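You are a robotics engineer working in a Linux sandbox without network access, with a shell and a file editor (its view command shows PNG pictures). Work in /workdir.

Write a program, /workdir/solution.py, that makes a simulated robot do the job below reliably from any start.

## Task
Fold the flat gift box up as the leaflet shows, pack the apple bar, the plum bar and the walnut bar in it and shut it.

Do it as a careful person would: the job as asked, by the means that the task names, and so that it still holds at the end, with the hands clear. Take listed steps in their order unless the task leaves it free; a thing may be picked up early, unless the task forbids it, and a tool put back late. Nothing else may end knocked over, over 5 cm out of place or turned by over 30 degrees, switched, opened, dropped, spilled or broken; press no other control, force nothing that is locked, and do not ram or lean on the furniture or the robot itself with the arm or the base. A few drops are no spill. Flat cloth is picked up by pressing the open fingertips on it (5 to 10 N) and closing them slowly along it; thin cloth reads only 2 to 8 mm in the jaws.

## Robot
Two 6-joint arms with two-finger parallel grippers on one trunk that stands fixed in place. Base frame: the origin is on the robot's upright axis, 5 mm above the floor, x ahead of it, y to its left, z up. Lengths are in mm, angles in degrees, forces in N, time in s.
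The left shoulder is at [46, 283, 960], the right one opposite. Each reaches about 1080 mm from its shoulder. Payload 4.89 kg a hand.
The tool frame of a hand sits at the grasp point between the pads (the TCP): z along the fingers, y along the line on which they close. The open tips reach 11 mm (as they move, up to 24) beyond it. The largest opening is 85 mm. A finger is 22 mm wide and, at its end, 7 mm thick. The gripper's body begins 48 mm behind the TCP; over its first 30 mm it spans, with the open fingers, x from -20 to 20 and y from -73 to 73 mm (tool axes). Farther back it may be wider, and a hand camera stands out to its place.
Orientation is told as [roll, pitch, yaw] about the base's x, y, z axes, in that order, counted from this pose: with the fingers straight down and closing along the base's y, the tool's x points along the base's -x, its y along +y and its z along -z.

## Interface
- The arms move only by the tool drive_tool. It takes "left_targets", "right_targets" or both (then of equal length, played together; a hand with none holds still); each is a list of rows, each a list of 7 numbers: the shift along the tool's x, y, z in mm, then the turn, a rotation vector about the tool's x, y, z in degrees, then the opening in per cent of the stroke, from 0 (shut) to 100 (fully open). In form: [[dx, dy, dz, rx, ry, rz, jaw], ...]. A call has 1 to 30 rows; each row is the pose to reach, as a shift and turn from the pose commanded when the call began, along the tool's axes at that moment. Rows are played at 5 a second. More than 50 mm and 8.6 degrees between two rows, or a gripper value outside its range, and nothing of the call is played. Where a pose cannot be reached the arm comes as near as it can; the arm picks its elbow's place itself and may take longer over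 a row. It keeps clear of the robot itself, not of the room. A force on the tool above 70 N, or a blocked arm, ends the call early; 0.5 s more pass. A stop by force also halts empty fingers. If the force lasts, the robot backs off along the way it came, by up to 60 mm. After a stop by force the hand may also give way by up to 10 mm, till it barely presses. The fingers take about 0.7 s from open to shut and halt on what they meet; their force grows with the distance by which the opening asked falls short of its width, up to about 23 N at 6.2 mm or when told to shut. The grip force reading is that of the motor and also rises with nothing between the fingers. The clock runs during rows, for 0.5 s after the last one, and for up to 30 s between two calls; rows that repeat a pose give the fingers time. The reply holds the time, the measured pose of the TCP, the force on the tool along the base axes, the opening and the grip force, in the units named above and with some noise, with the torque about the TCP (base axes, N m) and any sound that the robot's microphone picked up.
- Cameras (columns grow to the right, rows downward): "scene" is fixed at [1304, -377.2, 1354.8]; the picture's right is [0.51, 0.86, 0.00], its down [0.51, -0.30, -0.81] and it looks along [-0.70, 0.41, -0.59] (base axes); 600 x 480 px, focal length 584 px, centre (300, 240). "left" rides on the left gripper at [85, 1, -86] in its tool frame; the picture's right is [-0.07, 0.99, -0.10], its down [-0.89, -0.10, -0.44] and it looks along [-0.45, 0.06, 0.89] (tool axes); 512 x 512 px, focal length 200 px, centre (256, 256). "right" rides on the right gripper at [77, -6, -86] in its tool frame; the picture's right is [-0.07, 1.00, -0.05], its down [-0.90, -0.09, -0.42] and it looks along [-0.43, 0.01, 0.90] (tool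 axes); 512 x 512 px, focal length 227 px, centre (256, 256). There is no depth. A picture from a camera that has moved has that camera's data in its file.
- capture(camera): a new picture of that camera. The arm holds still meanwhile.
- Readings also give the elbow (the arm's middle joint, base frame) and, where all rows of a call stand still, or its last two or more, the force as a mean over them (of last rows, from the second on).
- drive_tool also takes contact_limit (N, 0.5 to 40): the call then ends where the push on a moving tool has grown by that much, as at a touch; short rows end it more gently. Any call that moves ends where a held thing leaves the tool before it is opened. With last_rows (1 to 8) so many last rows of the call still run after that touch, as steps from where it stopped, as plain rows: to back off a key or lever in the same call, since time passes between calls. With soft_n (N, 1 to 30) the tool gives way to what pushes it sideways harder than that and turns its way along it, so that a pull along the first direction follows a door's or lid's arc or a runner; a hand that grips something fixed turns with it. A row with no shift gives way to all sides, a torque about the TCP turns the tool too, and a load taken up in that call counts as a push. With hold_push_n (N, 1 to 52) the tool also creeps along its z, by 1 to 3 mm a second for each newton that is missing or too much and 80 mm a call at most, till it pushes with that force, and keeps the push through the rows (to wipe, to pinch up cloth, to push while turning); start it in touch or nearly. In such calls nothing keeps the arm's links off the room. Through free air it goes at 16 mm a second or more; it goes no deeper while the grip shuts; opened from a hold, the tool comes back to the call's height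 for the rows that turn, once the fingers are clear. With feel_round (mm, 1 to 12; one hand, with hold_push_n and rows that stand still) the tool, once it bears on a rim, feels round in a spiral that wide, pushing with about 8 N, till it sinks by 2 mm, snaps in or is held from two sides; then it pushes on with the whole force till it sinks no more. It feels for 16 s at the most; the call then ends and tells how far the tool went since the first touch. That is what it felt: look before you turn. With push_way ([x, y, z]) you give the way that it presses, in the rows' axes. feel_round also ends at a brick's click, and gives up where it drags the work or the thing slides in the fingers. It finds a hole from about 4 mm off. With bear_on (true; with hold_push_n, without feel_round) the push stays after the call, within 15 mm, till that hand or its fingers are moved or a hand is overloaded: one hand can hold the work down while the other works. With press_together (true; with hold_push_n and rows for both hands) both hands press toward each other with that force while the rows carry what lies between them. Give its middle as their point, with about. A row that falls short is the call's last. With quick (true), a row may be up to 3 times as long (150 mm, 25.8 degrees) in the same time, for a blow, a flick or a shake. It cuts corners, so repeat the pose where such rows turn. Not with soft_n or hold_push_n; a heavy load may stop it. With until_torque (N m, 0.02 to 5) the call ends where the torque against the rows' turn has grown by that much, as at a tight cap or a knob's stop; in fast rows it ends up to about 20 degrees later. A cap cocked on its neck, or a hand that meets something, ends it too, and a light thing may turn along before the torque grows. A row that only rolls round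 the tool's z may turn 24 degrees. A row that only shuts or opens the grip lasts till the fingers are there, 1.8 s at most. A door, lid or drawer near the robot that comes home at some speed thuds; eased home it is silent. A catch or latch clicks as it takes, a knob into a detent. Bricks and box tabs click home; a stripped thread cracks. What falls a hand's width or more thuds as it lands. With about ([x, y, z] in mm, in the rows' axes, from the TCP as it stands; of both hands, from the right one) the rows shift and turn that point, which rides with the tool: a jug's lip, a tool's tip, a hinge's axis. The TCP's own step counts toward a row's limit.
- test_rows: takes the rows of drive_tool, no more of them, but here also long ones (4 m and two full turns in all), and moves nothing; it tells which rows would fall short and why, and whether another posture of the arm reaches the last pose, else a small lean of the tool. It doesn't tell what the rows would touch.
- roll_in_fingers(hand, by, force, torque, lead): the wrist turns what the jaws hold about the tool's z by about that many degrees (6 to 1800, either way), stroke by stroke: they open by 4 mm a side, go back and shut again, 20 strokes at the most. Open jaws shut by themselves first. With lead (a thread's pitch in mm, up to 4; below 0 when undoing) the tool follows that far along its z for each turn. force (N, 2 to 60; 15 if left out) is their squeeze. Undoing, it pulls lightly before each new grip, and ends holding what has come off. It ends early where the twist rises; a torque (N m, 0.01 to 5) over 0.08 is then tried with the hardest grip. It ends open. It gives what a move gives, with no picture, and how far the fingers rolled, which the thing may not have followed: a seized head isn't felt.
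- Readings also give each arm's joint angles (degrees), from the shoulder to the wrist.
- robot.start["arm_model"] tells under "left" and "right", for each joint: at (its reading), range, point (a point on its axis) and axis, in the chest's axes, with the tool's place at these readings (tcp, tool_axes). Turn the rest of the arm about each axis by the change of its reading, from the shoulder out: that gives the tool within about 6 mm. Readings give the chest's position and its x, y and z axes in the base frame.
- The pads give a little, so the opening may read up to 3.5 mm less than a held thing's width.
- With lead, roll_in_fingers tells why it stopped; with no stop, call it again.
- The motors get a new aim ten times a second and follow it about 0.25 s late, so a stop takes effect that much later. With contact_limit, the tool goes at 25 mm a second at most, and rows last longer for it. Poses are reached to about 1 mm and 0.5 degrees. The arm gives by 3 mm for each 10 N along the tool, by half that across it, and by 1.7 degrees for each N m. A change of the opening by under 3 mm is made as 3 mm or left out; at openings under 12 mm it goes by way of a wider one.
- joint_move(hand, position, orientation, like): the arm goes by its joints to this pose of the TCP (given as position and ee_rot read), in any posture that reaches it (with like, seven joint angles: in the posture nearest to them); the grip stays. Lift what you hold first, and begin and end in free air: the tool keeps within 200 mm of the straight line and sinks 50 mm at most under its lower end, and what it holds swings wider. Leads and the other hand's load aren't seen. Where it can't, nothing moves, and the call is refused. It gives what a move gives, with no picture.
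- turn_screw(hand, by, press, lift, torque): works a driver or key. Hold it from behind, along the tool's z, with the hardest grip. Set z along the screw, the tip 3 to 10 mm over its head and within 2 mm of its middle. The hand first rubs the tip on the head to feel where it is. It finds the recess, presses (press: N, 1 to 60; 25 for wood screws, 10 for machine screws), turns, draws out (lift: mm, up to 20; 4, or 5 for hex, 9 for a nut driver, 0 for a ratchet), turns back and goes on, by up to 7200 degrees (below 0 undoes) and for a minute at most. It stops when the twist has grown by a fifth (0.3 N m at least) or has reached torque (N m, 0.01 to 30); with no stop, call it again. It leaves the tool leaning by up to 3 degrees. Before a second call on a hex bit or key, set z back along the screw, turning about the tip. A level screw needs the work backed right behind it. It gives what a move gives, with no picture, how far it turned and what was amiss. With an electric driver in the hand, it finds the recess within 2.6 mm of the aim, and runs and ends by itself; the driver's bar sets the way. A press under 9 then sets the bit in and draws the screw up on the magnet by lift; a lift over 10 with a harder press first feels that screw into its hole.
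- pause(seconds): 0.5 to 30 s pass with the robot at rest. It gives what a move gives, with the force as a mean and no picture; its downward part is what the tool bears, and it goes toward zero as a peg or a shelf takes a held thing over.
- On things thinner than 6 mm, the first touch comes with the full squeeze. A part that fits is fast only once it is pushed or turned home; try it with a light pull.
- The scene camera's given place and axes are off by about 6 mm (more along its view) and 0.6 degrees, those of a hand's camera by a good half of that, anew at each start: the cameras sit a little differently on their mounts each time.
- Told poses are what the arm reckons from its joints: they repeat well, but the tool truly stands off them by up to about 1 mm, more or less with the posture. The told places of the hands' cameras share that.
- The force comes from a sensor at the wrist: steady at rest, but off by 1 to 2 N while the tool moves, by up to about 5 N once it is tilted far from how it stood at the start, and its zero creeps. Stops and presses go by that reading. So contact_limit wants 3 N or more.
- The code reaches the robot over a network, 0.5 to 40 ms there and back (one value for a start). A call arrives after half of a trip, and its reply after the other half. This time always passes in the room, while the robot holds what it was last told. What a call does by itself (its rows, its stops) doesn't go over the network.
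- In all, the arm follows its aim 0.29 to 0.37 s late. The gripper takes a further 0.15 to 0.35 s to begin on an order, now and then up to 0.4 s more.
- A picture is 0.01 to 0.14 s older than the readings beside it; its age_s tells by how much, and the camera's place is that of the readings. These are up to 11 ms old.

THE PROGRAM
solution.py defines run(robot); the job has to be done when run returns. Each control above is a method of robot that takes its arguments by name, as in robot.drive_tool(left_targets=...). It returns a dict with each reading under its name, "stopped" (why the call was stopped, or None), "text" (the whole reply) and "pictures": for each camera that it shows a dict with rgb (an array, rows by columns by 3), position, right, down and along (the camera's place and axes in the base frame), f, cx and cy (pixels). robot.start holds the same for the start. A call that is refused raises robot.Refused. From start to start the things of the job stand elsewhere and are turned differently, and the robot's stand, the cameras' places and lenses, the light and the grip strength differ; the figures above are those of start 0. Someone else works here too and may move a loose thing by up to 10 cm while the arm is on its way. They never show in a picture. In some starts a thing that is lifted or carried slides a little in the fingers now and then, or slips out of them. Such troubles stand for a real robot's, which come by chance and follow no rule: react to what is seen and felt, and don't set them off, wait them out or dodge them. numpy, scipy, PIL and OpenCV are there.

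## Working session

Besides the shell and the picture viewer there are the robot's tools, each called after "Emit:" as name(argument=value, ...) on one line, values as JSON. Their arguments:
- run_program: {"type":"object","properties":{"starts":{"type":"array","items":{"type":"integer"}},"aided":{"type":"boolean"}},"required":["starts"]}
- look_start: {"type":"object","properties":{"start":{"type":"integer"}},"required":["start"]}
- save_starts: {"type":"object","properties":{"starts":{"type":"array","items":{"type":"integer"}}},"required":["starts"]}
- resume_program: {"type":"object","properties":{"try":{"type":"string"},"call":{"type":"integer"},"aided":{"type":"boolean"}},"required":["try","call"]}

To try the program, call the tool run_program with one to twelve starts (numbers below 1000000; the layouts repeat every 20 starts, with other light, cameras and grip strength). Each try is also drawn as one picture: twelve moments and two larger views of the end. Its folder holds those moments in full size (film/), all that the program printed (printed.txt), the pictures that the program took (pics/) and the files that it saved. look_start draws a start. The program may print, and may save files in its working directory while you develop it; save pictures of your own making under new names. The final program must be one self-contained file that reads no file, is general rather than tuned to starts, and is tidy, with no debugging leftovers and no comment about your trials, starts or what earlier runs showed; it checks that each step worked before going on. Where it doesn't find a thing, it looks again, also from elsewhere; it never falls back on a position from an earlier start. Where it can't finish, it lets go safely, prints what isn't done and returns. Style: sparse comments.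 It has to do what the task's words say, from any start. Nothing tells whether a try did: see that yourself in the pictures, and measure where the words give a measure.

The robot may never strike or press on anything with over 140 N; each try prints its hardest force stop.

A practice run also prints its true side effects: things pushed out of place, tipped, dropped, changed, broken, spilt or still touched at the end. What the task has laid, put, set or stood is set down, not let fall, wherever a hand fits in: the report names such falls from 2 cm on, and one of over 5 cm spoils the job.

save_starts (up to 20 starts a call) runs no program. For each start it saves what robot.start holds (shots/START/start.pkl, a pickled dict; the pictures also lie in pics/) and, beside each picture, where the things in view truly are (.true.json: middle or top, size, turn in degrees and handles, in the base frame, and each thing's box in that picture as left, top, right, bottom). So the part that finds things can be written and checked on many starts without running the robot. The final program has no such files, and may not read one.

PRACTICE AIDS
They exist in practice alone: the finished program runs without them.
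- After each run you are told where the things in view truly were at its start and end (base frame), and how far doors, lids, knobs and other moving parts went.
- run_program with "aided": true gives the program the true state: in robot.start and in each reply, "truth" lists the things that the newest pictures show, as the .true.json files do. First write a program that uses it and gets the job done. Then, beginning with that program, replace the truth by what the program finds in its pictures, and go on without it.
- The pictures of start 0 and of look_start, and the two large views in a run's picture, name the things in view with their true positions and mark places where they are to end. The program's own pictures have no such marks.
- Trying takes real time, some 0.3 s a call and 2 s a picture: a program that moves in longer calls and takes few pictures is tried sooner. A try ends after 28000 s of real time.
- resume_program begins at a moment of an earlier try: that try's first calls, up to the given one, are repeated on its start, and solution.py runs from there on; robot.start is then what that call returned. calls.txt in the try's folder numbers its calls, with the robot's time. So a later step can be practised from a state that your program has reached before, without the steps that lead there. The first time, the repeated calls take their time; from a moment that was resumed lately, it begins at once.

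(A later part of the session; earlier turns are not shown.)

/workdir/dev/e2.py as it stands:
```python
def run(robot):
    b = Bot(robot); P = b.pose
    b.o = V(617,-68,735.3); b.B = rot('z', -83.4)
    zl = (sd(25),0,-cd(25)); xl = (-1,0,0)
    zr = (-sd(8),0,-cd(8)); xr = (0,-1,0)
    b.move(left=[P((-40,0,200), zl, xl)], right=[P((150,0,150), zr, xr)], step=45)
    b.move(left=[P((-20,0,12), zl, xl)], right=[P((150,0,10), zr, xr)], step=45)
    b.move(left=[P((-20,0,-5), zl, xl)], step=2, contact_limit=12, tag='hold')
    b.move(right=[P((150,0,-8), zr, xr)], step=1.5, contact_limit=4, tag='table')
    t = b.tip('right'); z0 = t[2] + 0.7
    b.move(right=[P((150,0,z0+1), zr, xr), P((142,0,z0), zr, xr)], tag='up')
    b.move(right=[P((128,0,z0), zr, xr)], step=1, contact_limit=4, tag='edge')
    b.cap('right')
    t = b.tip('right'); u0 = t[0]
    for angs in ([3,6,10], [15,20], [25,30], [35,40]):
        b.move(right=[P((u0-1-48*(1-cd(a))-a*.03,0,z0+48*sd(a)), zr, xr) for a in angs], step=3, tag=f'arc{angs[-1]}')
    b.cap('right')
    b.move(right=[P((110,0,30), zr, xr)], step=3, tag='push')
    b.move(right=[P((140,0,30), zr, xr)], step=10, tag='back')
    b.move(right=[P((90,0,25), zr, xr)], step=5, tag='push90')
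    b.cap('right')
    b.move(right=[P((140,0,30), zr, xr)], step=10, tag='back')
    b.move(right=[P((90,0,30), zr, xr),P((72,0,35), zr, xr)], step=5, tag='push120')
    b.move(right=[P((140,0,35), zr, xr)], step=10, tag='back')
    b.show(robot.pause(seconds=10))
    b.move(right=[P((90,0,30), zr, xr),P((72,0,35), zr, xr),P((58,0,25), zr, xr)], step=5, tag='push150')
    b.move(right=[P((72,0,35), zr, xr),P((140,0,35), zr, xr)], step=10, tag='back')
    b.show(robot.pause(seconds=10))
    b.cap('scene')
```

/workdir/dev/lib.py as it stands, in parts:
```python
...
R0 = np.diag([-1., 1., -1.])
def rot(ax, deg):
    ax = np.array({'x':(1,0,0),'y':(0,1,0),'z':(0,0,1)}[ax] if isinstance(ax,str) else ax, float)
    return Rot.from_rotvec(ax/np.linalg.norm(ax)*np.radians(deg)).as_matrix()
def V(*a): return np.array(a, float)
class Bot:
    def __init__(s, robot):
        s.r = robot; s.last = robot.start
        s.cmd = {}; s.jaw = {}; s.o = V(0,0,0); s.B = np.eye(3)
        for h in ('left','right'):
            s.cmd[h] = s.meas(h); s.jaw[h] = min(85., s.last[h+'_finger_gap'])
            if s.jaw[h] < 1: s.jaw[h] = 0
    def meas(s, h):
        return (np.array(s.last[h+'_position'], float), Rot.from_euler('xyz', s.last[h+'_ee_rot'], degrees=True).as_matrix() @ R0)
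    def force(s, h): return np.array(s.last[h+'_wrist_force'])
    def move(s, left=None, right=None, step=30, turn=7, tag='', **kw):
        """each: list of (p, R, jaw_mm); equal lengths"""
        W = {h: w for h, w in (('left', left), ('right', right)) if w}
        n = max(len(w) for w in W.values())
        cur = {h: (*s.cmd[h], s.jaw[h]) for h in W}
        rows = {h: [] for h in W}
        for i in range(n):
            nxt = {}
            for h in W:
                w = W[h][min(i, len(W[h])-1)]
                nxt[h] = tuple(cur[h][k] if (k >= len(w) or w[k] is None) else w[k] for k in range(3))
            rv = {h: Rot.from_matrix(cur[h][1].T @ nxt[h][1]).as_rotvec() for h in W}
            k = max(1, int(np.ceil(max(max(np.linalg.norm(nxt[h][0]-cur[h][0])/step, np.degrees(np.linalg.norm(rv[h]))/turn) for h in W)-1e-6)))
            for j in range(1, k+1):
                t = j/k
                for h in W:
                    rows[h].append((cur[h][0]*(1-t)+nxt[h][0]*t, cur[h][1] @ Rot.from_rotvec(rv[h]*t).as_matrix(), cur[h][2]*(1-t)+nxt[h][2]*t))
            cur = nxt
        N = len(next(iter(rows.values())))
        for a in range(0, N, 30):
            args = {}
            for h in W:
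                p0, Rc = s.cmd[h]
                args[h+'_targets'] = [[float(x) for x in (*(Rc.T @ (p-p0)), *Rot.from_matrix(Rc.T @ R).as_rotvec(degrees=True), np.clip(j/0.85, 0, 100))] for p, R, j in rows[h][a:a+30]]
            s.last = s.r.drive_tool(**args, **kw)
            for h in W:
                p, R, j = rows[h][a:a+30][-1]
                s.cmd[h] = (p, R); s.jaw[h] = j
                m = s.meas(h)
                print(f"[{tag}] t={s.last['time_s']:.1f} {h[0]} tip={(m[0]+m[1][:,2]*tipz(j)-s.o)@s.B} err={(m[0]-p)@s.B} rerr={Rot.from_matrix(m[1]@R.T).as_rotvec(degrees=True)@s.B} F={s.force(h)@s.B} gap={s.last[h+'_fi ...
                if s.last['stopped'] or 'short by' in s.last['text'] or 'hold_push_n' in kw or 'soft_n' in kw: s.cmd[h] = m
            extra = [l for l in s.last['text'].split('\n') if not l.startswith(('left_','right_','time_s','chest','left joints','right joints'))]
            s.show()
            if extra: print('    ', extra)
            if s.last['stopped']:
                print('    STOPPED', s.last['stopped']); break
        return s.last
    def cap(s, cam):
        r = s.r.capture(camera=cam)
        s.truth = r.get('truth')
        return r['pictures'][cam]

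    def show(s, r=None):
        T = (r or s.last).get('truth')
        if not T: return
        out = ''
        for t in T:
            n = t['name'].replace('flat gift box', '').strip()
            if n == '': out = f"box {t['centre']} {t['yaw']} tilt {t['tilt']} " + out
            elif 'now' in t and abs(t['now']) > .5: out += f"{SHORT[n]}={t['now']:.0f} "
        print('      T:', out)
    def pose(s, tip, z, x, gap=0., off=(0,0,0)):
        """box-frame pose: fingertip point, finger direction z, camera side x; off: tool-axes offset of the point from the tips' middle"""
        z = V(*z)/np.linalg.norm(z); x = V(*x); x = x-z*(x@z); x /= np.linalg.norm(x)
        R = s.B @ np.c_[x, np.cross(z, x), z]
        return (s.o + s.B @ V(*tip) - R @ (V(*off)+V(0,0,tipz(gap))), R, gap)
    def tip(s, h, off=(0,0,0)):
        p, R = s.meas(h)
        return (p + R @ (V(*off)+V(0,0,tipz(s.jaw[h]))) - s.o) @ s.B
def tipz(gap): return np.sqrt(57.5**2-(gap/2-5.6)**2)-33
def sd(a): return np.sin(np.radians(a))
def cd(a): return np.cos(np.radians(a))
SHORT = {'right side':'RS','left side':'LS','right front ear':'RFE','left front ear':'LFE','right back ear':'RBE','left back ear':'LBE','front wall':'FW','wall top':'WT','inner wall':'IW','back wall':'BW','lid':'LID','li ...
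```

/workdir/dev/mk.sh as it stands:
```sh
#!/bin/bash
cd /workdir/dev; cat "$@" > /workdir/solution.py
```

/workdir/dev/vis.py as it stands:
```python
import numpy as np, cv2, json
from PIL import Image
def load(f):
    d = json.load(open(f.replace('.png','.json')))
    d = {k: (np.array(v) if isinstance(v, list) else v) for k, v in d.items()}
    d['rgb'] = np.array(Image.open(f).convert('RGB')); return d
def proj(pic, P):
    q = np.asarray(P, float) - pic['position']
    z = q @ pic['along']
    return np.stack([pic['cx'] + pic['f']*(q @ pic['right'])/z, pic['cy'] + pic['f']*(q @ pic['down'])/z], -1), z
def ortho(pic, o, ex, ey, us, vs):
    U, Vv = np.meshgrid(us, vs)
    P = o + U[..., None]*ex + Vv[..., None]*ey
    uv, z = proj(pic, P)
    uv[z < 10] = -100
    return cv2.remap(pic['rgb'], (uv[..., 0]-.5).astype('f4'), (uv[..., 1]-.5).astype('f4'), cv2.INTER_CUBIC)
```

```bash
cd /workdir; python3 - <<'E'
s=open('dev/lib.py').read()
a=s.index("            for h in W:\n                p, R, j = rows[h][a:a+30][-1]"); e=s.index("        return s.last")
s=s[:a]+'''            line = f"{s.n}[{tag}] {s.last['time_s']:.0f}s"
            for h in W:
                p, R, j = rows[h][a:a+30][-1]
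                s.cmd[h] = (p, R); s.jaw[h] = j
                m = s.meas(h)
                line += f" {h[0]}{f1(s.tip(h))} F{f1(s.force(h)@s.B)}"
                e = (m[0]-p)@s.B; re = Rot.from_matrix(m[1]@R.T).as_rotvec(degrees=True)@s.B
                if not s.last['stopped'] and (np.abs(e).max() > 1.2 or np.abs(re).max() > .7): line += f" e{f1(e)} re{f1(re)}"
                if abs(s.last[h+'_finger_gap']-j) > 1: line += f" gap{s.last[h+'_finger_gap']}"
                if s.last['stopped'] or 'short by' in s.last['text'] or 'hold_push_n' in kw or 'soft_n' in kw: s.cmd[h] = (m[0], m[1] if np.abs(re).max() > .7 else R)
            extra = [l[:110] for l in s.last['text'].split('\\n') if not l.startswith(('left_','right_','time_s','chest','left joints','right joints'))]
            extra = ['touch' if 'changed by as much' in l else l for l in extra]
            log(line, s.tr(), *extra)
            if s.last['stopped']: break
'''+s[e:]
s=s.replace("s.last = s.r.drive_tool(**args, **kw)","s.last = s.r.drive_tool(**args, **kw); s.n += 1")
s=s.replace("r = s.r.capture(camera=cam)","r = s.r.capture(camera=cam); s.n += 1; log(s.n, 'cap', cam, s.tr(r))")
s=s.replace("s.cmd = {}; s.jaw = {};","s.n = 0; s.cmd = {}; s.jaw = {};")
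a=s.index("    def show("); e=s.index("    def pose(")
s=s[:a]+'''    def tr(s, r=None):
        T = (r or s.last).get('truth')
        if not T: return ''
        out = ''
        for t in T:
            n = t['name'].replace('flat gift box', '').strip()
            if n == '':
                c = (V(*t['centre'])-s.o)@s.B
                out = f"| B({c[0]:.0f},{c[1]:.0f},{t['yaw']-np.degrees(np.arctan2(s.B[1,0],s.B[0,0])):.0f}d" + (f",tilt{t['tilt']}" if t['tilt'] else '') + ") " + out
            elif 'now' in t and abs(t['now']) > .5: out += f"{SHORT[n]}={t['now']:.0f} "
        return out
    def wait(s, t):
        s.last = s.r.pause(seconds=t); s.n += 1
        log(s.n, 'wait', f"Fl{f1(s.force('left')@s.B)} Fr{f1(s.force('right')@s.B)}", s.tr())
    def shift(s, h, d, **kw):
        return s.move(**{h: [(s.cmd[h][0]+s.B@V(*d),)]}, **kw)
'''+s[e:]
s+='''def f1(v): return '('+','.join(f'{x:.1f}' for x in v)+')'
def log(*a):
    with open('log.txt','a') as f: print(*a, file=f)
'''
open('dev/lib.py','w').write(s)
s=open('dev/e2.py').read()
s=s.replace("contact_limit=12, tag='hold')","contact_limit=5, tag='hold'); b.shift('left',(0,0,-5),step=2)")
s=s.replace("b.show(robot.pause(seconds=10))","b.wait(5)")
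s=s.replace("    b.cap('right')\n    t = b.tip('right'); u0 = t[0]","    b.cap('right')\n    t = b.tip('right'); u0 = t[0]-1; b.shift('right',(-2,0,0),step=1)")
open('dev/e2.py','w').write(s)
E
cat > dev/lg <<'E'
#!/bin/bash
cd /workdir; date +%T; d=$(ls -d runs/* | tail -1); echo $d; cat $(find $d -name log.txt) | cut -c1-${1:-230}
E
chmod +x dev/lg; dev/mk.sh lib.py e2.py
```

```text
(no output)
```

Emit:
run_program(starts=[0], aided=true)

```text
start 0: the program ran to its end; ended at 53 s after 26 calls; force stops 0; side effects: orchard box is still touched; picture: runs/004_start0/film.png
truly, at the start (base frame, mm): flat gift box middle [617.0, -68.0, 737.0], turned -83.0 degrees; apple bar middle [508.0, 120.0, 743.0], turned 124.0 degrees; flat gift box inside top [618.0, -68.0, 738.0], turned -83.0 degrees; plum bar middle [918.0, 180.0, 743.0], turned -153.0 degrees; walnut bar middle [662.0, 180.0, 743.0], turned -14.0 degrees; flat gift box right side middle [629.0, -173.0, 737.0], turned to 0.0 degrees (shut 90.0, open 0.0); flat gift box right front ear middle [517.0, -186.0, 737.0], turned to -0.0 degrees (shut 90.0, open 0.0); leaflet middle [653.0, 361.0, 868.0], turned 11.0 degrees; flat gift box right back ear middle [738.0, -160.0, 737.0], turned to 0.0 degrees (shut 90.0, open 0.0); flat gift box front wall middle [507.0, -81.0, 737.0], turned to -0.0 degrees (shut 90.0, open 0.0); flat gift box wall top middle [480.0, -84.0, 737.0], turned to -0.0 degrees (shut 90.0, open 0.0); flat gift box inner wall middle [453.0, -87.0, 737.0], turned to 0.0 degrees (shut 90.0, open 0.0); flat gift box back wall middle [727.0, -55.0, 737.0], turned to -0.0 degrees (shut 90.0, open 0.0); flat gift box right lid wing middle [846.0, -138.0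, 737.0], turned to 0.0 degrees (shut 90.0, open 0.0); flat gift box left side middle [605.0, 37.0, 737.0], turned to 0.0 degrees (shut 90.0, open 0.0); flat gift box left front ear middle [493.0, 24.0, 737.0], turned to -0.0 degrees (shut 90.0, open 0.0)
truly, at the end (base frame, mm): flat gift box middle [617.0, -68.0, 737.0], turned -83.0 degrees; apple bar middle [508.0, 120.0, 743.0], turned 124.0 degrees; flat gift box inside top [619.0, -68.0, 738.0], turned -83.0 degrees; plum bar middle [918.0, 180.0, 743.0], turned -153.0 degrees; walnut bar middle [662.0, 180.0, 743.0], turned -14.0 degrees; flat gift box right side middle [629.0, -173.0, 737.0], turned to -0.0 degrees (shut 90.0, open 0.0); flat gift box left side middle [605.0, 37.0, 737.0], turned to -0.0 degrees (shut 90.0, open 0.0); flat gift box front wall middle [507.0, -81.0, 737.0], turned to -0.0 degrees (shut 90.0, open 0.0); flat gift box back wall middle [727.0, -55.0, 737.0], turned to -0.0 degrees (shut 90.0, open 0.0); flat gift box right back ear middle [738.0, -160.0, 737.0], turned to 0.0 degrees (shut 90.0, open 0.0); flat gift box right front ear middle [517.0, -186.0, 737.0], turned to 0.0 degrees (shut 90.0, open 0.0); flat gift box left back ear middle [714.0, 50.0, 737.0], turned to 0.0 degrees (shut 90.0, open 0.0); flat gift box left front ear middle [493.0, 24.0, 737.0], turned to -0.0 degrees (shut 90.0, open 0.0); flat gift box wall top middle [480.0, -84.0, 737.0], turned to 0.0 degrees (shut 90.0, open 0.0); flat gift box inner wall middle [453.0, -87.0, 737.0], turned to 0.0 degrees (shut 90.0, open 0.0); flat gift box lid middle [832.0, -43.0, 737.0], turned to 0.0 degrees (shut 90.0, open 0.0)
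truly, parts that move: flat gift box right side turns from 90 (shut) to 0 (open) degrees: 0 at the start, 0 to 0 on the way, -0 at the end; flat gift box right front ear turns from 90 (shut) to 0 (open) degrees: -0 at the start, -0 to -0 on the way, 0 at the end; flat gift box right back ear turns from 90 (shut) to 0 (open) degrees: 0 at the start, 0 to 0 on the way, 0 at the end; flat gift box front wall turns from 90 (shut) to 0 (open) degrees: -0 at the start, -0 to -0 on the way, -0 at the end; flat gift box wall top turns from 90 (shut) to 0 (open) degrees: -0 at the start, -0 to -0 on the way, 0 at the end; flat gift box inner wall turns from 90 (shut) to 0 (open) degrees: 0 at the start, 0 to 0 on the way, 0 at the end; flat gift box back wall turns from 90 (shut) to 0 (open) degrees: -0 at the start, -0 to -0 on the way, -0 at the end; flat gift box right lid wing turns from 90 (shut) to 0 (open) degrees: 0 at the start, 0 to 0 on the way, 0 at the end
```

```bash
/workdir/dev/lg
```

```text
09:25:18
runs/004_start0
1[] 3s l(-40.3,-0.1,199.4) F(-1.2,-0.6,0.1) r(150.4,0.2,150.3) F(-0.2,-0.3,0.6) | B(0,0,0d) 
2[] 5s l(-20.0,-0.5,12.0) F(-1.0,0.1,0.4) r(150.0,0.2,9.8) F(-0.3,-0.2,0.6) | B(0,0,0d) 
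3[hold] 7s l(-20.1,-0.5,7.2) F(-0.9,-0.4,1.5) | B(0,0,0d)  touch
4[] 8s l(-20.1,-0.5,6.9) F(-1.9,-2.7,11.1) e(-0.1,0.0,4.7) re(0.1,-0.0,-0.1) | B(0,0,0d) 
5[table] 10s r(150.4,0.5,0.5) F(-0.1,0.2,0.9) | B(0,0,0d)  touch
6[up] 12s r(141.4,-0.3,0.4) F(0.0,-0.8,0.1) | B(0,0,0d) 
7[edge] 14s r(132.5,0.6,2.0) F(-1.8,-0.5,3.1) | B(0,0,0d)  touch
8 cap right | B(0,0,0d) 
9[] 16s r(132.2,0.3,2.0) F(1.8,-0.3,3.0) e(1.7,-0.4,0.0) re(0.1,-0.1,-0.3) | B(0,0,0d) 
10[arc10] 17s r(130.5,-1.0,8.1) F(0.1,-0.2,-0.2) e(1.1,-1.1,-1.4) re(0.1,-0.0,-0.3) | B(0,0,0d) 
11[arc20] 18s r(128.4,-0.7,16.2) F(0.4,-0.3,0.0) e(1.5,-0.8,-1.4) re(0.1,-0.0,-0.3) | B(0,0,0d) 
12[arc30] 20s r(124.1,-0.8,23.5) F(0.2,-0.3,-0.4) e(1.0,-0.9,-1.7) re(0.1,-0.0,-0.3) | B(0,0,0d) 
13[arc40] 22s r(119.6,-0.5,30.6) F(-0.3,-0.7,0.1) e(1.6,-0.5,-1.5) re(0.1,-0.0,-0.3) | B(0,0,0d) 
14 cap right | B(0,0,0d) 
15[push] 23s r(111.4,-0.3,28.9) F(-0.0,-0.1,0.1) e(1.4,-0.4,-1.1) re(0.1,-0.0,-0.3) | B(0,0,0d) 
16[back] 24s r(140.9,-0.9,28.6) F(-0.6,-0.6,-0.1) e(0.9,-1.0,-1.4) re(0.1,-0.0,-0.3) | B(0,0,0d) 
17[push90] 27s r(91.1,-0.7,23.9) F(-0.1,-0.1,-0.2) | B(0,0,0d) 
18 cap right | B(0,0,0d) 
19[back] 29s r(140.6,-1.2,28.5) F(-0.5,-0.5,0.2) e(0.6,-1.3,-1.5) re(0.1,-0.0,-0.3) | B(0,0,0d) 
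20[push120] 33s r(73.4,-0.4,33.7) F(-0.3,-0.3,0.3) e(1.4,-0.4,-1.3) re(0.1,-0.0,-0.3) | B(0,0,0d) 
21[back] 35s r(141.5,-0.8,33.4) F(-0.7,-0.7,0.0) e(1.5,-0.9,-1.6) re(0.1,-0.0,-0.3) | B(0,0,0d) 
22 wait Fl(-1.2,-0.4,1.7) Fr(-0.6,-0.6,0.2) | B(0,0,0d) 
23[push150] 45s r(59.3,-0.2,23.6) F(0.4,-0.3,0.2) e(1.3,-0.3,-1.4) re(0.1,-0.0,-0.3) | B(0,0,0d) 
24[back] 47s r(140.7,-0.9,33.6) F(-0.5,-0.7,-0.2) e(0.7,-1.0,-1.4) re(0.1,-0.0,-0.3) | B(0,0,0d) 
25 wait Fl(-1.3,-0.2,1.5) Fr(-0.6,-0.7,-0.2) | B(0,0,0d) 
26 cap scene | B(0,0,0d) 
```

```bash
cd /workdir; cat > dev/e2.py <<'E'
def run(robot):
    b = Bot(robot); P = b.pose
    b.o = V(617,-68,735.3); b.B = rot('z', -83.4)
    zl = (sd(25),0,-cd(25)); xl = (-1,0,0)
    zr = (-sd(1),0,-cd(1)); xr = (0,-1,0)
    b.move(left=[P((-40,0,200), zl, xl)], right=[P((150,0,150), zr, xr)], step=45)
    b.move(left=[P((-20,0,9), zl, xl)], right=[P((141,0,4), zr, xr)], step=45)
    b.move(left=[P((-20,0,9), zl, xl)]*5, hold_push_n=25, bear_on=True, tag='hold')
    for k in range(10):
        b.shift('right',(0,0,-1 if k<3 else -.5), tag='down')
        if b.force('right')[2] > 1.5: break
    for k in range(12):
        b.shift('right',(-.7,0,0), tag='in')
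        if (b.force('right')@b.B)[0] > 8: break
    u0,_,z0 = (b.cmd['right'][0]+b.cmd['right'][1][:,2]*tipz(0)-b.o)@b.B
    for angs in ([2],[4],[6], [10], [15,20], [25,30], [35,40]):
        b.move(right=[P((u0-48*(1-cd(a))-a*.01,0,z0+48*sd(a)), zr, xr) for a in angs], step=3, tag=f'arc{angs[-1]}')
    b.cap('right')
    b.move(right=[P((110,0,30), zr, xr)], step=3, tag='push')
    b.move(right=[P((140,0,30), zr, xr)], step=10, tag='back')
    b.move(right=[P((90,0,25), zr, xr)], step=5, tag='push90')
    b.cap('right')
    b.move(right=[P((140,0,30), zr, xr)], step=10, tag='back')
    b.move(right=[P((90,0,30), zr, xr),P((72,0,35), zr, xr)], step=5, tag='push120')
    b.move(right=[P((140,0,35), zr, xr)], step=10, tag='back')
    b.wait(3)
    b.move(right=[P((90,0,30), zr, xr),P((72,0,35), zr, xr),P((58,0,25), zr, xr)], step=5, tag='push150')
    b.move(right=[P((72,0,35), zr, xr),P((140,0,35), zr, xr)], step=10, tag='back')
    b.wait(3)
    b.cap('scene')
E
dev/mk.sh lib.py e2.py
```

```text
(no output)
```

Emit:
run_program(starts=[0], aided=true)

```text
start 0: the program ran to its end; ended at 58 s after 39 calls; force stops 0; side effects: orchard box is still touched; picture: runs/005_start0/film.png
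truly, at the start (base frame, mm): flat gift box middle [617.0, -68.0, 737.0], turned -83.0 degrees; apple bar middle [508.0, 120.0, 743.0], turned 124.0 degrees; flat gift box inside top [618.0, -68.0, 738.0], turned -83.0 degrees; plum bar middle [918.0, 180.0, 743.0], turned -153.0 degrees; walnut bar middle [662.0, 180.0, 743.0], turned -14.0 degrees; flat gift box right side middle [629.0, -173.0, 737.0], turned to 0.0 degrees (shut 90.0, open 0.0); flat gift box right front ear middle [517.0, -186.0, 737.0], turned to -0.0 degrees (shut 90.0, open 0.0); leaflet middle [653.0, 361.0, 868.0], turned 11.0 degrees; flat gift box right back ear middle [738.0, -160.0, 737.0], turned to 0.0 degrees (shut 90.0, open 0.0); flat gift box front wall middle [507.0, -81.0, 737.0], turned to -0.0 degrees (shut 90.0, open 0.0); flat gift box wall top middle [480.0, -84.0, 737.0], turned to -0.0 degrees (shut 90.0, open 0.0); flat gift box inner wall middle [453.0, -87.0, 737.0], turned to 0.0 degrees (shut 90.0, open 0.0); flat gift box back wall middle [727.0, -55.0, 737.0], turned to -0.0 degrees (shut 90.0, open 0.0); flat gift box right lid wing middle [846.0, -138.0, 737.0], turned to 0.0 degrees (shut 90.0, open 0.0); flat gift box left side middle [605.0, 37.0, 737.0], turned to 0.0 degrees (shut 90.0, open 0.0); flat gift box left front ear middle [493.0, 24.0, 737.0], turned to -0.0 degrees (shut 90.0, open 0.0)
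truly, at the end (base frame, mm): flat gift box middle [619.0, -72.0, 737.0], turned -84.0 degrees; apple bar middle [508.0, 120.0, 743.0], turned 124.0 degrees; flat gift box inside top [621.0, -71.0, 738.0], turned -84.0 degrees; plum bar middle [918.0, 180.0, 743.0], turned -153.0 degrees; walnut bar middle [662.0, 180.0, 743.0], turned -14.0 degrees; flat gift box right side middle [631.0, -176.0, 742.0], turned to 13.1 degrees (shut 90.0, open 0.0); flat gift box left side middle [607.0, 33.0, 737.0], turned to 0.0 degrees (shut 90.0, open 0.0); flat gift box front wall middle [509.0, -84.0, 737.0], turned to 0.0 degrees (shut 90.0, open 0.0); flat gift box back wall middle [729.0, -59.0, 737.0], turned to 0.0 degrees (shut 90.0, open 0.0); flat gift box right front ear middle [519.0, -188.0, 742.0], turned to 0.0 degrees (shut 90.0, open 0.0); flat gift box right back ear middle [740.0, -164.0, 742.0], turned to 0.0 degrees (shut 90.0, open 0.0); flat gift box left back ear middle [717.0, 45.0, 737.0], turned to 0.0 degrees (shut 90.0, open 0.0); flat gift box left front ear middle [496.0, 21.0, 737.0], turned to -0.0 degrees (shut 90.0, open 0.0); flat gift box wall top middle [482.0, -87.0, 737.0], turned to -0.0 degrees (shut 90.0, open 0.0); flat gift box inner wall middle [455.0, -90.0, 737.0], turned to -0.0 degrees (shut 90.0, open 0.0); flat gift box lid middle [834.0, -48.0, 737.0], turned to -0.0 degrees (shut 90.0, open 0.0)
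truly, parts that move: flat gift box right side turns from 90 (shut) to 0 (open) degrees: 0 at the start, 0 to 29.6 on the way, 13.1 at the end; flat gift box right front ear turns from 90 (shut) to 0 (open) degrees: -0 at the start, -0 to -0 on the way, 0 at the end; flat gift box right back ear turns from 90 (shut) to 0 (open) degrees: 0 at the start, 0 to 0 on the way, 0 at the end; flat gift box front wall turns from 90 (shut) to 0 (open) degrees: -0 at the start, -0 to -0 on the way, 0 at the end; flat gift box wall top turns from 90 (shut) to 0 (open) degrees: -0 at the start, -0 to -0 on the way, -0 at the end; flat gift box inner wall turns from 90 (shut) to 0 (open) degrees: 0 at the start, 0 to 0 on the way, -0 at the end; flat gift box back wall turns from 90 (shut) to 0 (open) degrees: -0 at the start, -0 to -0 on the way, 0 at the end; flat gift box right lid wing turns from 90 (shut) to 0 (open) degrees: 0 at the start, 0 to 0 on the way, 0 at the end
```

```bash
/workdir/dev/lg
```

```text
09:27:54
runs/005_start0
1[] 3s l(-40.1,-0.4,200.1) F(-1.2,-0.3,-0.2) r(150.1,0.1,150.1) F(-0.2,0.2,0.4) | B(0,0,0d) 
2[] 5s l(-20.2,-0.5,9.2) F(-1.0,-0.1,0.3) r(140.8,0.1,4.0) F(-0.5,-0.0,0.5) | B(0,0,0d) 
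3[hold] 7s l(-16.3,0.8,6.6) F(-9.0,-3.1,21.0) e(3.7,0.7,-2.4) re(0.4,0.1,0.2) | B(2,1,0d) 
4[down] 8s r(141.1,-0.1,3.2) F(-0.3,-0.1,0.7) | B(2,1,0d) 
5[down] 9s r(140.6,-0.4,2.5) F(-0.5,-0.0,0.4) | B(2,1,0d) 
6[down] 10s r(141.2,-0.2,1.6) F(-0.5,0.2,0.4) | B(2,1,0d) 
7[down] 11s r(141.1,-0.5,0.9) F(-0.3,0.3,0.7) | B(2,1,0d) 
8[down] 12s r(141.1,-0.4,0.9) F(-0.3,0.3,0.5) | B(2,1,0d) 
9[down] 12s r(141.1,-0.5,-0.0) F(-0.2,-1.0,2.2) | B(2,1,0d) 
10[in] 13s r(140.0,-0.1,0.2) F(0.3,0.3,0.0) | B(3,1,0d) 
11[in] 14s r(139.3,0.0,-0.3) F(0.8,-0.1,1.1) | B(3,1,0d) 
12[in] 15s r(139.3,0.1,-0.3) F(0.5,0.2,1.1) | B(3,2,0d) 
13[in] 16s r(138.2,-0.3,0.1) F(1.8,0.4,-0.5) | B(3,2,0d) 
14[in] 17s r(138.2,-0.3,0.1) F(2.2,0.0,-0.7) | B(3,2,0d) 
15[in] 18s r(138.1,-0.3,-0.0) F(4.0,-1.3,1.2) | B(3,2,0d) 
16[in] 19s r(137.5,-0.2,0.3) F(7.1,-0.6,-0.6) e(1.3,-0.1,0.8) re(-0.1,-0.4,-0.3) | B(3,2,0d) 
17[in] 20s r(137.5,-0.2,0.1) F(7.8,-1.0,1.0) e(1.9,-0.1,0.6) re(-0.1,-0.5,-0.3) | B(3,2,0d) 
18[in] 21s r(137.5,-0.2,0.1) F(7.8,-1.0,0.9) e(2.6,-0.1,0.6) re(-0.1,-0.5,-0.3) | B(3,2,0d) 
19[in] 22s r(137.1,-0.1,0.3) F(10.4,-0.4,-0.2) e(2.9,-0.1,0.8) re(-0.1,-0.6,-0.3) | B(3,2,0d) 
20[arc2] 22s r(137.1,-0.1,1.4) F(11.0,-0.4,-0.1) e(2.8,-0.1,0.2) re(-0.1,-0.7,-0.4) | B(3,2,0d) RS=2 
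21[arc4] 24s r(137.0,-0.3,3.2) F(11.1,0.1,-0.6) e(2.8,-0.3,0.3) re(-0.1,-0.7,-0.4) | B(3,2,0d) RS=4 
22[arc6] 24s r(137.0,-0.3,4.3) F(10.8,-0.3,-0.9) e(3.0,-0.3,-0.2) re(-0.1,-0.7,-0.4) | B(3,2,0d) RS=5 
23[arc10] 26s r(136.3,-0.3,7.6) F(10.6,-0.7,-2.1) e(2.9,-0.3,-0.3) re(-0.1,-0.7,-0.4) | B(3,2,0d) RS=9 
24[arc20] 27s r(134.3,-0.4,15.3) F(9.5,0.2,-2.6) e(3.1,-0.4,-0.6) re(-0.1,-0.7,-0.4) | B(3,2,0d) RS=18 
25[arc30] 29s r(130.5,-0.2,23.9) F(9.5,-0.1,-0.4) e(2.9,-0.2,0.4) re(-0.0,-0.6,-0.4) | B(3,2,0d) RS=30 
26[arc40] 30s r(122.3,-0.7,31.0) F(0.1,-0.0,-0.1) | B(3,2,0d) RS=13 
27 cap right | B(3,2,0d) RS=13 
28[push] 32s r(109.9,-0.4,30.8) F(-0.4,-0.3,0.0) | B(3,2,0d) RS=13 
29[back] 33s r(139.3,-0.4,30.6) F(-0.4,0.2,-0.2) | B(3,2,0d) RS=13 
30[push90] 36s r(89.7,-0.5,25.5) F(0.4,-0.4,-0.4) | B(3,2,0d) RS=13 
31 cap right | B(3,2,0d) RS=13 
32[back] 38s r(139.6,-0.4,30.0) F(-0.3,-0.2,0.1) | B(3,2,0d) RS=13 
33[push120] 42s r(71.4,0.0,35.5) F(-0.2,-0.2,0.0) | B(3,2,-1d) RS=13 
34[back] 44s r(139.7,-0.4,36.0) F(-0.7,-0.1,0.0) | B(3,2,-1d) RS=13 
35 wait Fl(-6.8,-2.1,22.4) Fr(-0.5,-0.1,-0.1) | B(3,2,-1d) RS=13 
36[push150] 52s r(57.8,-0.3,25.3) F(-0.1,0.1,0.7) | B(3,2,-1d) RS=13 
37[back] 54s r(139.3,-0.4,35.9) F(-0.0,-0.3,-0.3) | B(3,2,-1d) RS=13 
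38 wait Fl(-6.2,-1.6,24.4) Fr(0.1,-0.1,-0.2) | B(4,2,-1d) RS=13 
39 cap scene | B(4,2,-1d) RS=13 
```

```bash
cd /workdir; cat > dev/e3.py <<'E'
def run(robot):
    b = Bot(robot); P = b.pose
    b.o = V(619,-71.5,735.0); b.B = rot('z', -83.7)
    zr = (-sd(20),0,-cd(20)); xr = (0,-1,0)
    off = (0,7.8,0)
    def Q(u,v,w): return P((u,v,w), zr, xr, 0, off)
    def A(a, r=38): return Q(81.5+r*cd(a)+1.5*sd(a), 0, 1.5+r*sd(a)-1.5*cd(a))
    b.move(right=[Q(140,0,30),Q(140,0,7)], step=15)
    b.move(right=[Q(120,0,7)], step=5)
    prev = 15
    for top in (45, 70, 90, 105, 120, 135):
        b.move(right=[A(a, 38 if a < 100 else 44) for a in list(range(15, top, 10))+[top]], tag=f'to{top}')
        b.wait(1)
        b.move(right=[A(a, 38 if a < 100 else 44) for a in list(range(top, 15, -10))], tag=f'back')
    b.wait(3)
    b.wait(10)
    b.wait(20)
    b.cap('right')
    b.cap('scene')
E
dev/mk.sh lib.py e3.py
```

```text
(no output)
```

Emit:
resume_program(try="005_start0", call=27, aided=true)

```text
start 0: the program ran to its end; ended at 107 s after 25 calls; force stops 0; side effects: orchard box is still touched; orchard box right side is still touched; picture: runs/006_start0/film.png
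truly, at the start (base frame, mm): flat gift box middle [617.0, -68.0, 737.0], turned -83.0 degrees; apple bar middle [508.0, 120.0, 743.0], turned 124.0 degrees; flat gift box inside top [618.0, -68.0, 738.0], turned -83.0 degrees; plum bar middle [918.0, 180.0, 743.0], turned -153.0 degrees; walnut bar middle [662.0, 180.0, 743.0], turned -14.0 degrees; flat gift box right side middle [629.0, -173.0, 737.0], turned to 0.0 degrees (shut 90.0, open 0.0); flat gift box right front ear middle [517.0, -186.0, 737.0], turned to -0.0 degrees (shut 90.0, open 0.0); leaflet middle [653.0, 361.0, 868.0], turned 11.0 degrees; flat gift box right back ear middle [738.0, -160.0, 737.0], turned to 0.0 degrees (shut 90.0, open 0.0); flat gift box front wall middle [507.0, -81.0, 737.0], turned to -0.0 degrees (shut 90.0, open 0.0); flat gift box wall top middle [480.0, -84.0, 737.0], turned to -0.0 degrees (shut 90.0, open 0.0); flat gift box inner wall middle [453.0, -87.0, 737.0], turned to 0.0 degrees (shut 90.0, open 0.0); flat gift box back wall middle [727.0, -55.0, 737.0], turned to -0.0 degrees (shut 90.0, open 0.0); flat gift box right lid wing middle [846.0, -138.0, 737.0], turned to 0.0 degrees (shut 90.0, open 0.0); flat gift box left side middle [605.0, 37.0, 737.0], turned to 0.0 degrees (shut 90.0, open 0.0); flat gift box left front ear middle [493.0, 24.0, 737.0], turned to -0.0 degrees (shut 90.0, open 0.0)
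truly, at the end (base frame, mm): flat gift box middle [619.0, -70.0, 737.0], turned -83.0 degrees; apple bar middle [508.0, 120.0, 743.0], turned 124.0 degrees; flat gift box inside top [621.0, -70.0, 738.0], turned -83.0 degrees; plum bar middle [918.0, 180.0, 743.0], turned -153.0 degrees; walnut bar middle [662.0, 180.0, 743.0], turned -14.0 degrees; flat gift box right side middle [632.0, -171.0, 749.0], turned to 31.7 degrees (shut 90.0, open 0.0); flat gift box left side middle [607.0, 35.0, 737.0], turned to 0.0 degrees (shut 90.0, open 0.0); flat gift box front wall middle [509.0, -83.0, 737.0], turned to 0.0 degrees (shut 90.0, open 0.0); flat gift box back wall middle [729.0, -56.0, 737.0], turned to 0.0 degrees (shut 90.0, open 0.0); flat gift box right front ear middle [520.0, -184.0, 749.0], turned to 0.0 degrees (shut 90.0, open 0.0); flat gift box right back ear middle [741.0, -158.0, 749.0], turned to 0.0 degrees (shut 90.0, open 0.0); flat gift box left back ear middle [716.0, 48.0, 737.0], turned to 0.0 degrees (shut 90.0, open 0.0); flat gift box left front ear middle [495.0, 22.0, 737.0], turned to -0.0 degrees (shut 90.0, open 0.0); flat gift box wall top middle [482.0, -86.0, 737.0], turned to -0.0 degrees (shut 90.0, open 0.0); flat gift box inner wall middle [455.0, -90.0, 737.0], turned to -0.0 degrees (shut 90.0, open 0.0); flat gift box lid middle [834.0, -44.0, 737.0], turned to -0.0 degrees (shut 90.0, open 0.0)
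truly, parts that move: flat gift box right side turns from 90 (shut) to 0 (open) degrees: 0 at the start, 0 to 130 on the way, 31.7 at the end; flat gift box right front ear turns from 90 (shut) to 0 (open) degrees: -0 at the start, -0 to -0 on the way, 0 at the end; flat gift box right back ear turns from 90 (shut) to 0 (open) degrees: 0 at the start, 0 to 0 on the way, 0 at the end; flat gift box front wall turns from 90 (shut) to 0 (open) degrees: -0 at the start, -0 to -0 on the way, 0 at the end; flat gift box wall top turns from 90 (shut) to 0 (open) degrees: -0 at the start, -0 to -0 on the way, -0 at the end; flat gift box inner wall turns from 90 (shut) to 0 (open) degrees: 0 at the start, 0 to 0 on the way, -0 at the end; flat gift box back wall turns from 90 (shut) to 0 (open) degrees: -0 at the start, -0 to -0 on the way, 0 at the end; flat gift box right lid wing turns from 90 (shut) to 0 (open) degrees: 0 at the start, 0 to 0 on the way, 0 at the end
```

```bash
/workdir/dev/lg
```

```text
09:31:38
runs/006_start0
1[] 32s r(147.1,0.8,4.7) F(-0.6,-0.4,0.5) | B(-0,0,1d) RS=13 
2[] 33s r(134.1,0.6,6.4) F(17.6,-3.4,4.5) e(6.5,0.6,2.2) re(0.0,-0.7,0.1) | B(-0,0,1d) RS=16 
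3[to45] 35s r(120.9,0.9,27.4) F(12.2,-4.3,6.5) e(3.9,1.0,2.8) re(0.0,-0.4,0.1) | B(-1,0,1d) RS=46 
4 wait Fl(-9.9,-2.2,22.7) Fr(11.8,-3.9,6.6) | B(-1,0,1d) RS=46 
5[back] 38s r(128.8,0.9,17.2) F(14.7,-1.1,8.4) e(4.7,0.9,3.7) re(0.1,-0.4,0.1) | B(-1,0,1d) RS=30 
6[to70] 40s r(105.3,1.0,36.9) F(7.3,-2.2,6.6) e(2.1,0.9,2.9) re(0.1,0.1,0.1) | B(-1,0,1d) RS=67 
7 wait Fl(-9.6,-2.2,22.9) Fr(7.0,-2.2,6.3) | B(-1,0,1d) RS=68 
8[back] 43s r(130.2,1.1,14.4) F(15.2,-2.8,9.9) e(5.1,1.0,4.0) re(0.2,-0.1,0.2) | B(-1,0,1d) RS=26 
9[to90] 46s r(91.9,0.8,40.7) F(5.2,-1.3,9.0) e(1.7,0.8,3.8) re(0.1,0.3,0.1) | B(-1,0,1d) RS=84 
10 wait Fl(-9.4,-1.9,22.4) Fr(5.2,-1.5,9.2) | B(-1,0,1d) RS=84 
11[back] 50s r(130.2,1.3,14.4) F(14.9,-2.1,9.1) e(5.1,1.2,4.0) re(0.2,0.0,0.2) | B(-1,0,1d) RS=26 
12[to105] 52s r(80.0,0.4,41.1) F(3.6,1.4,-1.0) | B(-1,0,1d) RS=98 
13 wait Fl(-9.2,-2.2,23.1) Fr(3.5,0.7,-1.4) | B(-1,0,1d) RS=98 
14[back] 56s r(128.0,1.0,18.2) F(13.4,-2.2,10.1) e(4.1,0.9,4.7) re(0.2,0.1,0.2) | B(-1,0,1d) RS=32 
15[to120] 60s r(69.1,0.3,38.0) F(3.9,-0.4,0.6) | B(-1,0,1d) RS=114 
16 wait Fl(-9.2,-2.2,22.7) Fr(3.6,-0.4,0.8) | B(-1,0,1d) RS=114 
17[back] 64s r(130.0,0.7,15.0) F(16.0,-3.7,10.7) e(5.0,0.7,4.6) re(0.1,0.0,0.2) | B(-1,0,1d) RS=27 
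18[to135] 67s r(59.1,0.1,32.2) F(2.0,-3.0,3.4) | B(-1,0,1d) RS=130 
19 wait Fl(-9.2,-1.6,22.5) Fr(2.0,-2.9,3.0) | B(-1,0,1d) RS=130 
20[back] 72s r(128.8,0.5,17.7) F(14.2,-4.9,11.2) e(4.9,0.5,4.2) re(0.1,0.1,0.3) | B(-1,0,1d) RS=31 
21 wait Fl(-9.2,-1.2,22.2) Fr(13.3,-2.0,9.9) | B(-1,0,1d) RS=32 
22 wait Fl(-9.8,-1.5,22.0) Fr(12.9,-1.1,9.6) | B(-1,0,1d) RS=32 
23 wait Fl(-10.1,-1.3,22.6) Fr(12.2,-0.5,9.3) | B(-1,0,1d) RS=32 
24 cap right | B(-1,0,1d) RS=32 
25 cap scene | B(-1,0,1d) RS=32 
```

```bash
cd /workdir; cat > dev/e4.py <<'E'
def run(robot):
    b = Bot(robot); P = b.pose
    # left camera looks horizontally toward -y
    zl = (0,-cd(27),-sd(27))
    zl = (0,-cd(27),sd(-27)); xl=(0,0,-1)
    Rl = P((0,0,0), zl, xl)[1]
    def camat(c): return (V(*c)-Rl@V(85,1,-86), Rl, 85)
    b.move(right=[(V(600,-330,1000), R0, 85)], left=[(V(600,100,1120),)], step=45)
    b.move(left=[camat((600,-90,1030))], step=45)
    out=[]
    for R,g in [(R0,85),(rot('z',90)@R0,85),(rot('z',90)@R0,0),(rot('z',90)@R0,35)]:
        b.move(right=[(V(600,-330,1000), R, g)]*4)
        out.append((b.cap('left'), b.meas('right'), g))
    b.move(right=[(V(600,-360,850), R0, 0)]*2)
    out.append((b.cap('left'), b.meas('right'), 0))
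    b.move(right=[(V(600,-360,850), rot('z',-90)@R0, 0)]*2)
    out.append((b.cap('left'), b.meas('right'), 0))
    pickle.dump(out, open('grip.pkl','wb'))
E
dev/mk.sh lib.py e4.py
```

```text
(no output)
```

Emit:
run_program(starts=[0])

```text
start 0: the program ran to its end; ended at 23 s after 14 calls; force stops 0; side effects: none; picture: runs/007_start0/film.png
truly, at the start (base frame, mm): flat gift box middle [617.0, -68.0, 737.0], turned -83.0 degrees; apple bar middle [508.0, 120.0, 743.0], turned 124.0 degrees; flat gift box inside top [618.0, -68.0, 738.0], turned -83.0 degrees; plum bar middle [918.0, 180.0, 743.0], turned -153.0 degrees; walnut bar middle [662.0, 180.0, 743.0], turned -14.0 degrees; flat gift box right side middle [629.0, -173.0, 737.0], turned to 0.0 degrees (shut 90.0, open 0.0); flat gift box right front ear middle [517.0, -186.0, 737.0], turned to -0.0 degrees (shut 90.0, open 0.0); leaflet middle [653.0, 361.0, 868.0], turned 11.0 degrees; flat gift box right back ear middle [738.0, -160.0, 737.0], turned to 0.0 degrees (shut 90.0, open 0.0); flat gift box front wall middle [507.0, -81.0, 737.0], turned to -0.0 degrees (shut 90.0, open 0.0); flat gift box wall top middle [480.0, -84.0, 737.0], turned to -0.0 degrees (shut 90.0, open 0.0); flat gift box inner wall middle [453.0, -87.0, 737.0], turned to 0.0 degrees (shut 90.0, open 0.0); flat gift box back wall middle [727.0, -55.0, 737.0], turned to -0.0 degrees (shut 90.0, open 0.0); flat gift box right lid wing middle [846.0, -138.0, 737.0], turned to 0.0 degrees (shut 90.0, open 0.0); flat gift box left side middle [605.0, 37.0, 737.0], turned to 0.0 degrees (shut 90.0, open 0.0); flat gift box left front ear middle [493.0, 24.0, 737.0], turned to -0.0 degrees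 (shut 90.0, open 0.0)
truly, at the end (base frame, mm): flat gift box middle [617.0, -68.0, 737.0], turned -83.0 degrees; apple bar middle [508.0, 120.0, 743.0], turned 124.0 degrees; flat gift box inside top [618.0, -68.0, 738.0], turned -83.0 degrees; plum bar middle [918.0, 180.0, 743.0], turned -153.0 degrees; walnut bar middle [662.0, 180.0, 743.0], turned -14.0 degrees; flat gift box right side middle [629.0, -173.0, 737.0], turned to 0.0 degrees (shut 90.0, open 0.0); flat gift box right front ear middle [517.0, -186.0, 737.0], turned to -0.0 degrees (shut 90.0, open 0.0); flat gift box right back ear middle [738.0, -160.0, 737.0], turned to 0.0 degrees (shut 90.0, open 0.0); flat gift box front wall middle [507.0, -81.0, 737.0], turned to -0.0 degrees (shut 90.0, open 0.0); flat gift box wall top middle [480.0, -84.0, 737.0], turned to -0.0 degrees (shut 90.0, open 0.0); flat gift box inner wall middle [453.0, -87.0, 737.0], turned to 0.0 degrees (shut 90.0, open 0.0); flat gift box back wall middle [727.0, -55.0, 737.0], turned to -0.0 degrees (shut 90.0, open 0.0); flat gift box right lid wing middle [846.0, -138.0, 737.0], turned to 0.0 degrees (shut 90.0, open 0.0); flat gift box lid middle [832.0, -43.0, 737.0], turned to 0.0 degrees (shut 90.0, open 0.0); flat gift box left side middle [605.0, 37.0, 737.0], turned to 0.0 degrees (shut 90.0, open 0.0); flat gift box left front ear middle [493.0, 24.0, 737.0], turned to -0.0 degrees (shut 90.0, open 0.0)
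truly, parts that move: flat gift box right side turns from 90 (shut) to 0 (open) degrees: 0 at the start, 0 to 0 on the way, 0 at the end; flat gift box right front ear turns from 90 (shut) to 0 (open) degrees: -0 at the start, -0 to -0 on the way, -0 at the end; flat gift box right back ear turns from 90 (shut) to 0 (open) degrees: 0 at the start, 0 to 0 on the way, 0 at the end; flat gift box front wall turns from 90 (shut) to 0 (open) degrees: -0 at the start, -0 to -0 on the way, -0 at the end; flat gift box wall top turns from 90 (shut) to 0 (open) degrees: -0 at the start, -0 to -0 on the way, -0 at the end; flat gift box inner wall turns from 90 (shut) to 0 (open) degrees: 0 at the start, 0 to 0 on the way, 0 at the end; flat gift box back wall turns from 90 (shut) to 0 (open) degrees: -0 at the start, -0 to -0 on the way, -0 at the end; flat gift box right lid wing turns from 90 (shut) to 0 (open) degrees: 0 at the start, 0 to 0 on the way, 0 at the end
```

```bash
/workdir/dev/lg; cd /workdir/dev; python3 - <<'E'
from vis import *
import pickle,glob
out=pickle.load(open(glob.glob('../runs/007_start0/**/grip.pkl',recursive=True)[0],'rb'))
ims=[]
for k,(pic,(p,R),g) in enumerate(out):
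    ax=R[:,0] if abs(R[0,0])>.5 else R[:,1]
    S=3 if k<4 else 2; h=300/S; z0=-170 if k<4 else -270
    im=ortho(pic,p,ax,R[:,2],np.arange(-h,h,1/S),np.arange(z0,30,1/S))
    im=np.ascontiguousarray((255*(im/255.)**.5).astype('u1')); ov=im.copy()
    st=10 if k<4 else 20
    for x in range(-140,141,st):
        cv2.line(ov,(int((x+h)*S),0),(int((x+h)*S),600),(255,255,0) if x else (255,0,0),1)
        if x%20==0: cv2.putText(im,str(x),(int((x+h)*S)-10,12),0,.4,(255,0,0))
    for z in range(-260,30,st):
        cv2.line(ov,(0,(z-z0)*S),(600,(z-z0)*S),(255,255,0) if z else (255,0,0),1)
        if z%20==0: cv2.putText(im,str(z),(0,(z-z0)*S),0,.4,(255,0,0))
    ims.append(cv2.addWeighted(im,.85,ov,.15,0))
Image.fromarray(np.vstack([np.hstack(ims[:3]),np.hstack(ims[3:])])).save('/tmp/a.png')
E
```

```text
09:32:35
runs/007_start0
1[] 2s l(599.5,99.9,1108.7) F(-0.6,0.5,-0.2) r(600.0,-330.3,989.4) F(0.0,0.6,-0.6) 
2[] 6s l(598.6,-215.1,1061.0) F(-0.3,2.2,-0.7) 
3[] 7s r(600.1,-329.9,989.3) F(-0.2,0.4,-0.6) 
4 cap left 
5[] 11s r(600.2,-329.8,989.2) F(-0.4,0.1,0.2) 
6 cap left 
7[] 14s r(600.2,-329.8,976.1) F(-0.4,0.0,0.3) 
8 cap left 
9[] 16s r(600.2,-329.8,977.0) F(-0.6,0.1,0.3) 
10 cap left 
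11[] 19s r(599.8,-360.0,826.1) F(-0.1,0.6,-0.1) 
12 cap left 
13[] 23s r(599.9,-360.0,826.2) F(0.0,0.3,0.3) 
14 cap left 
```

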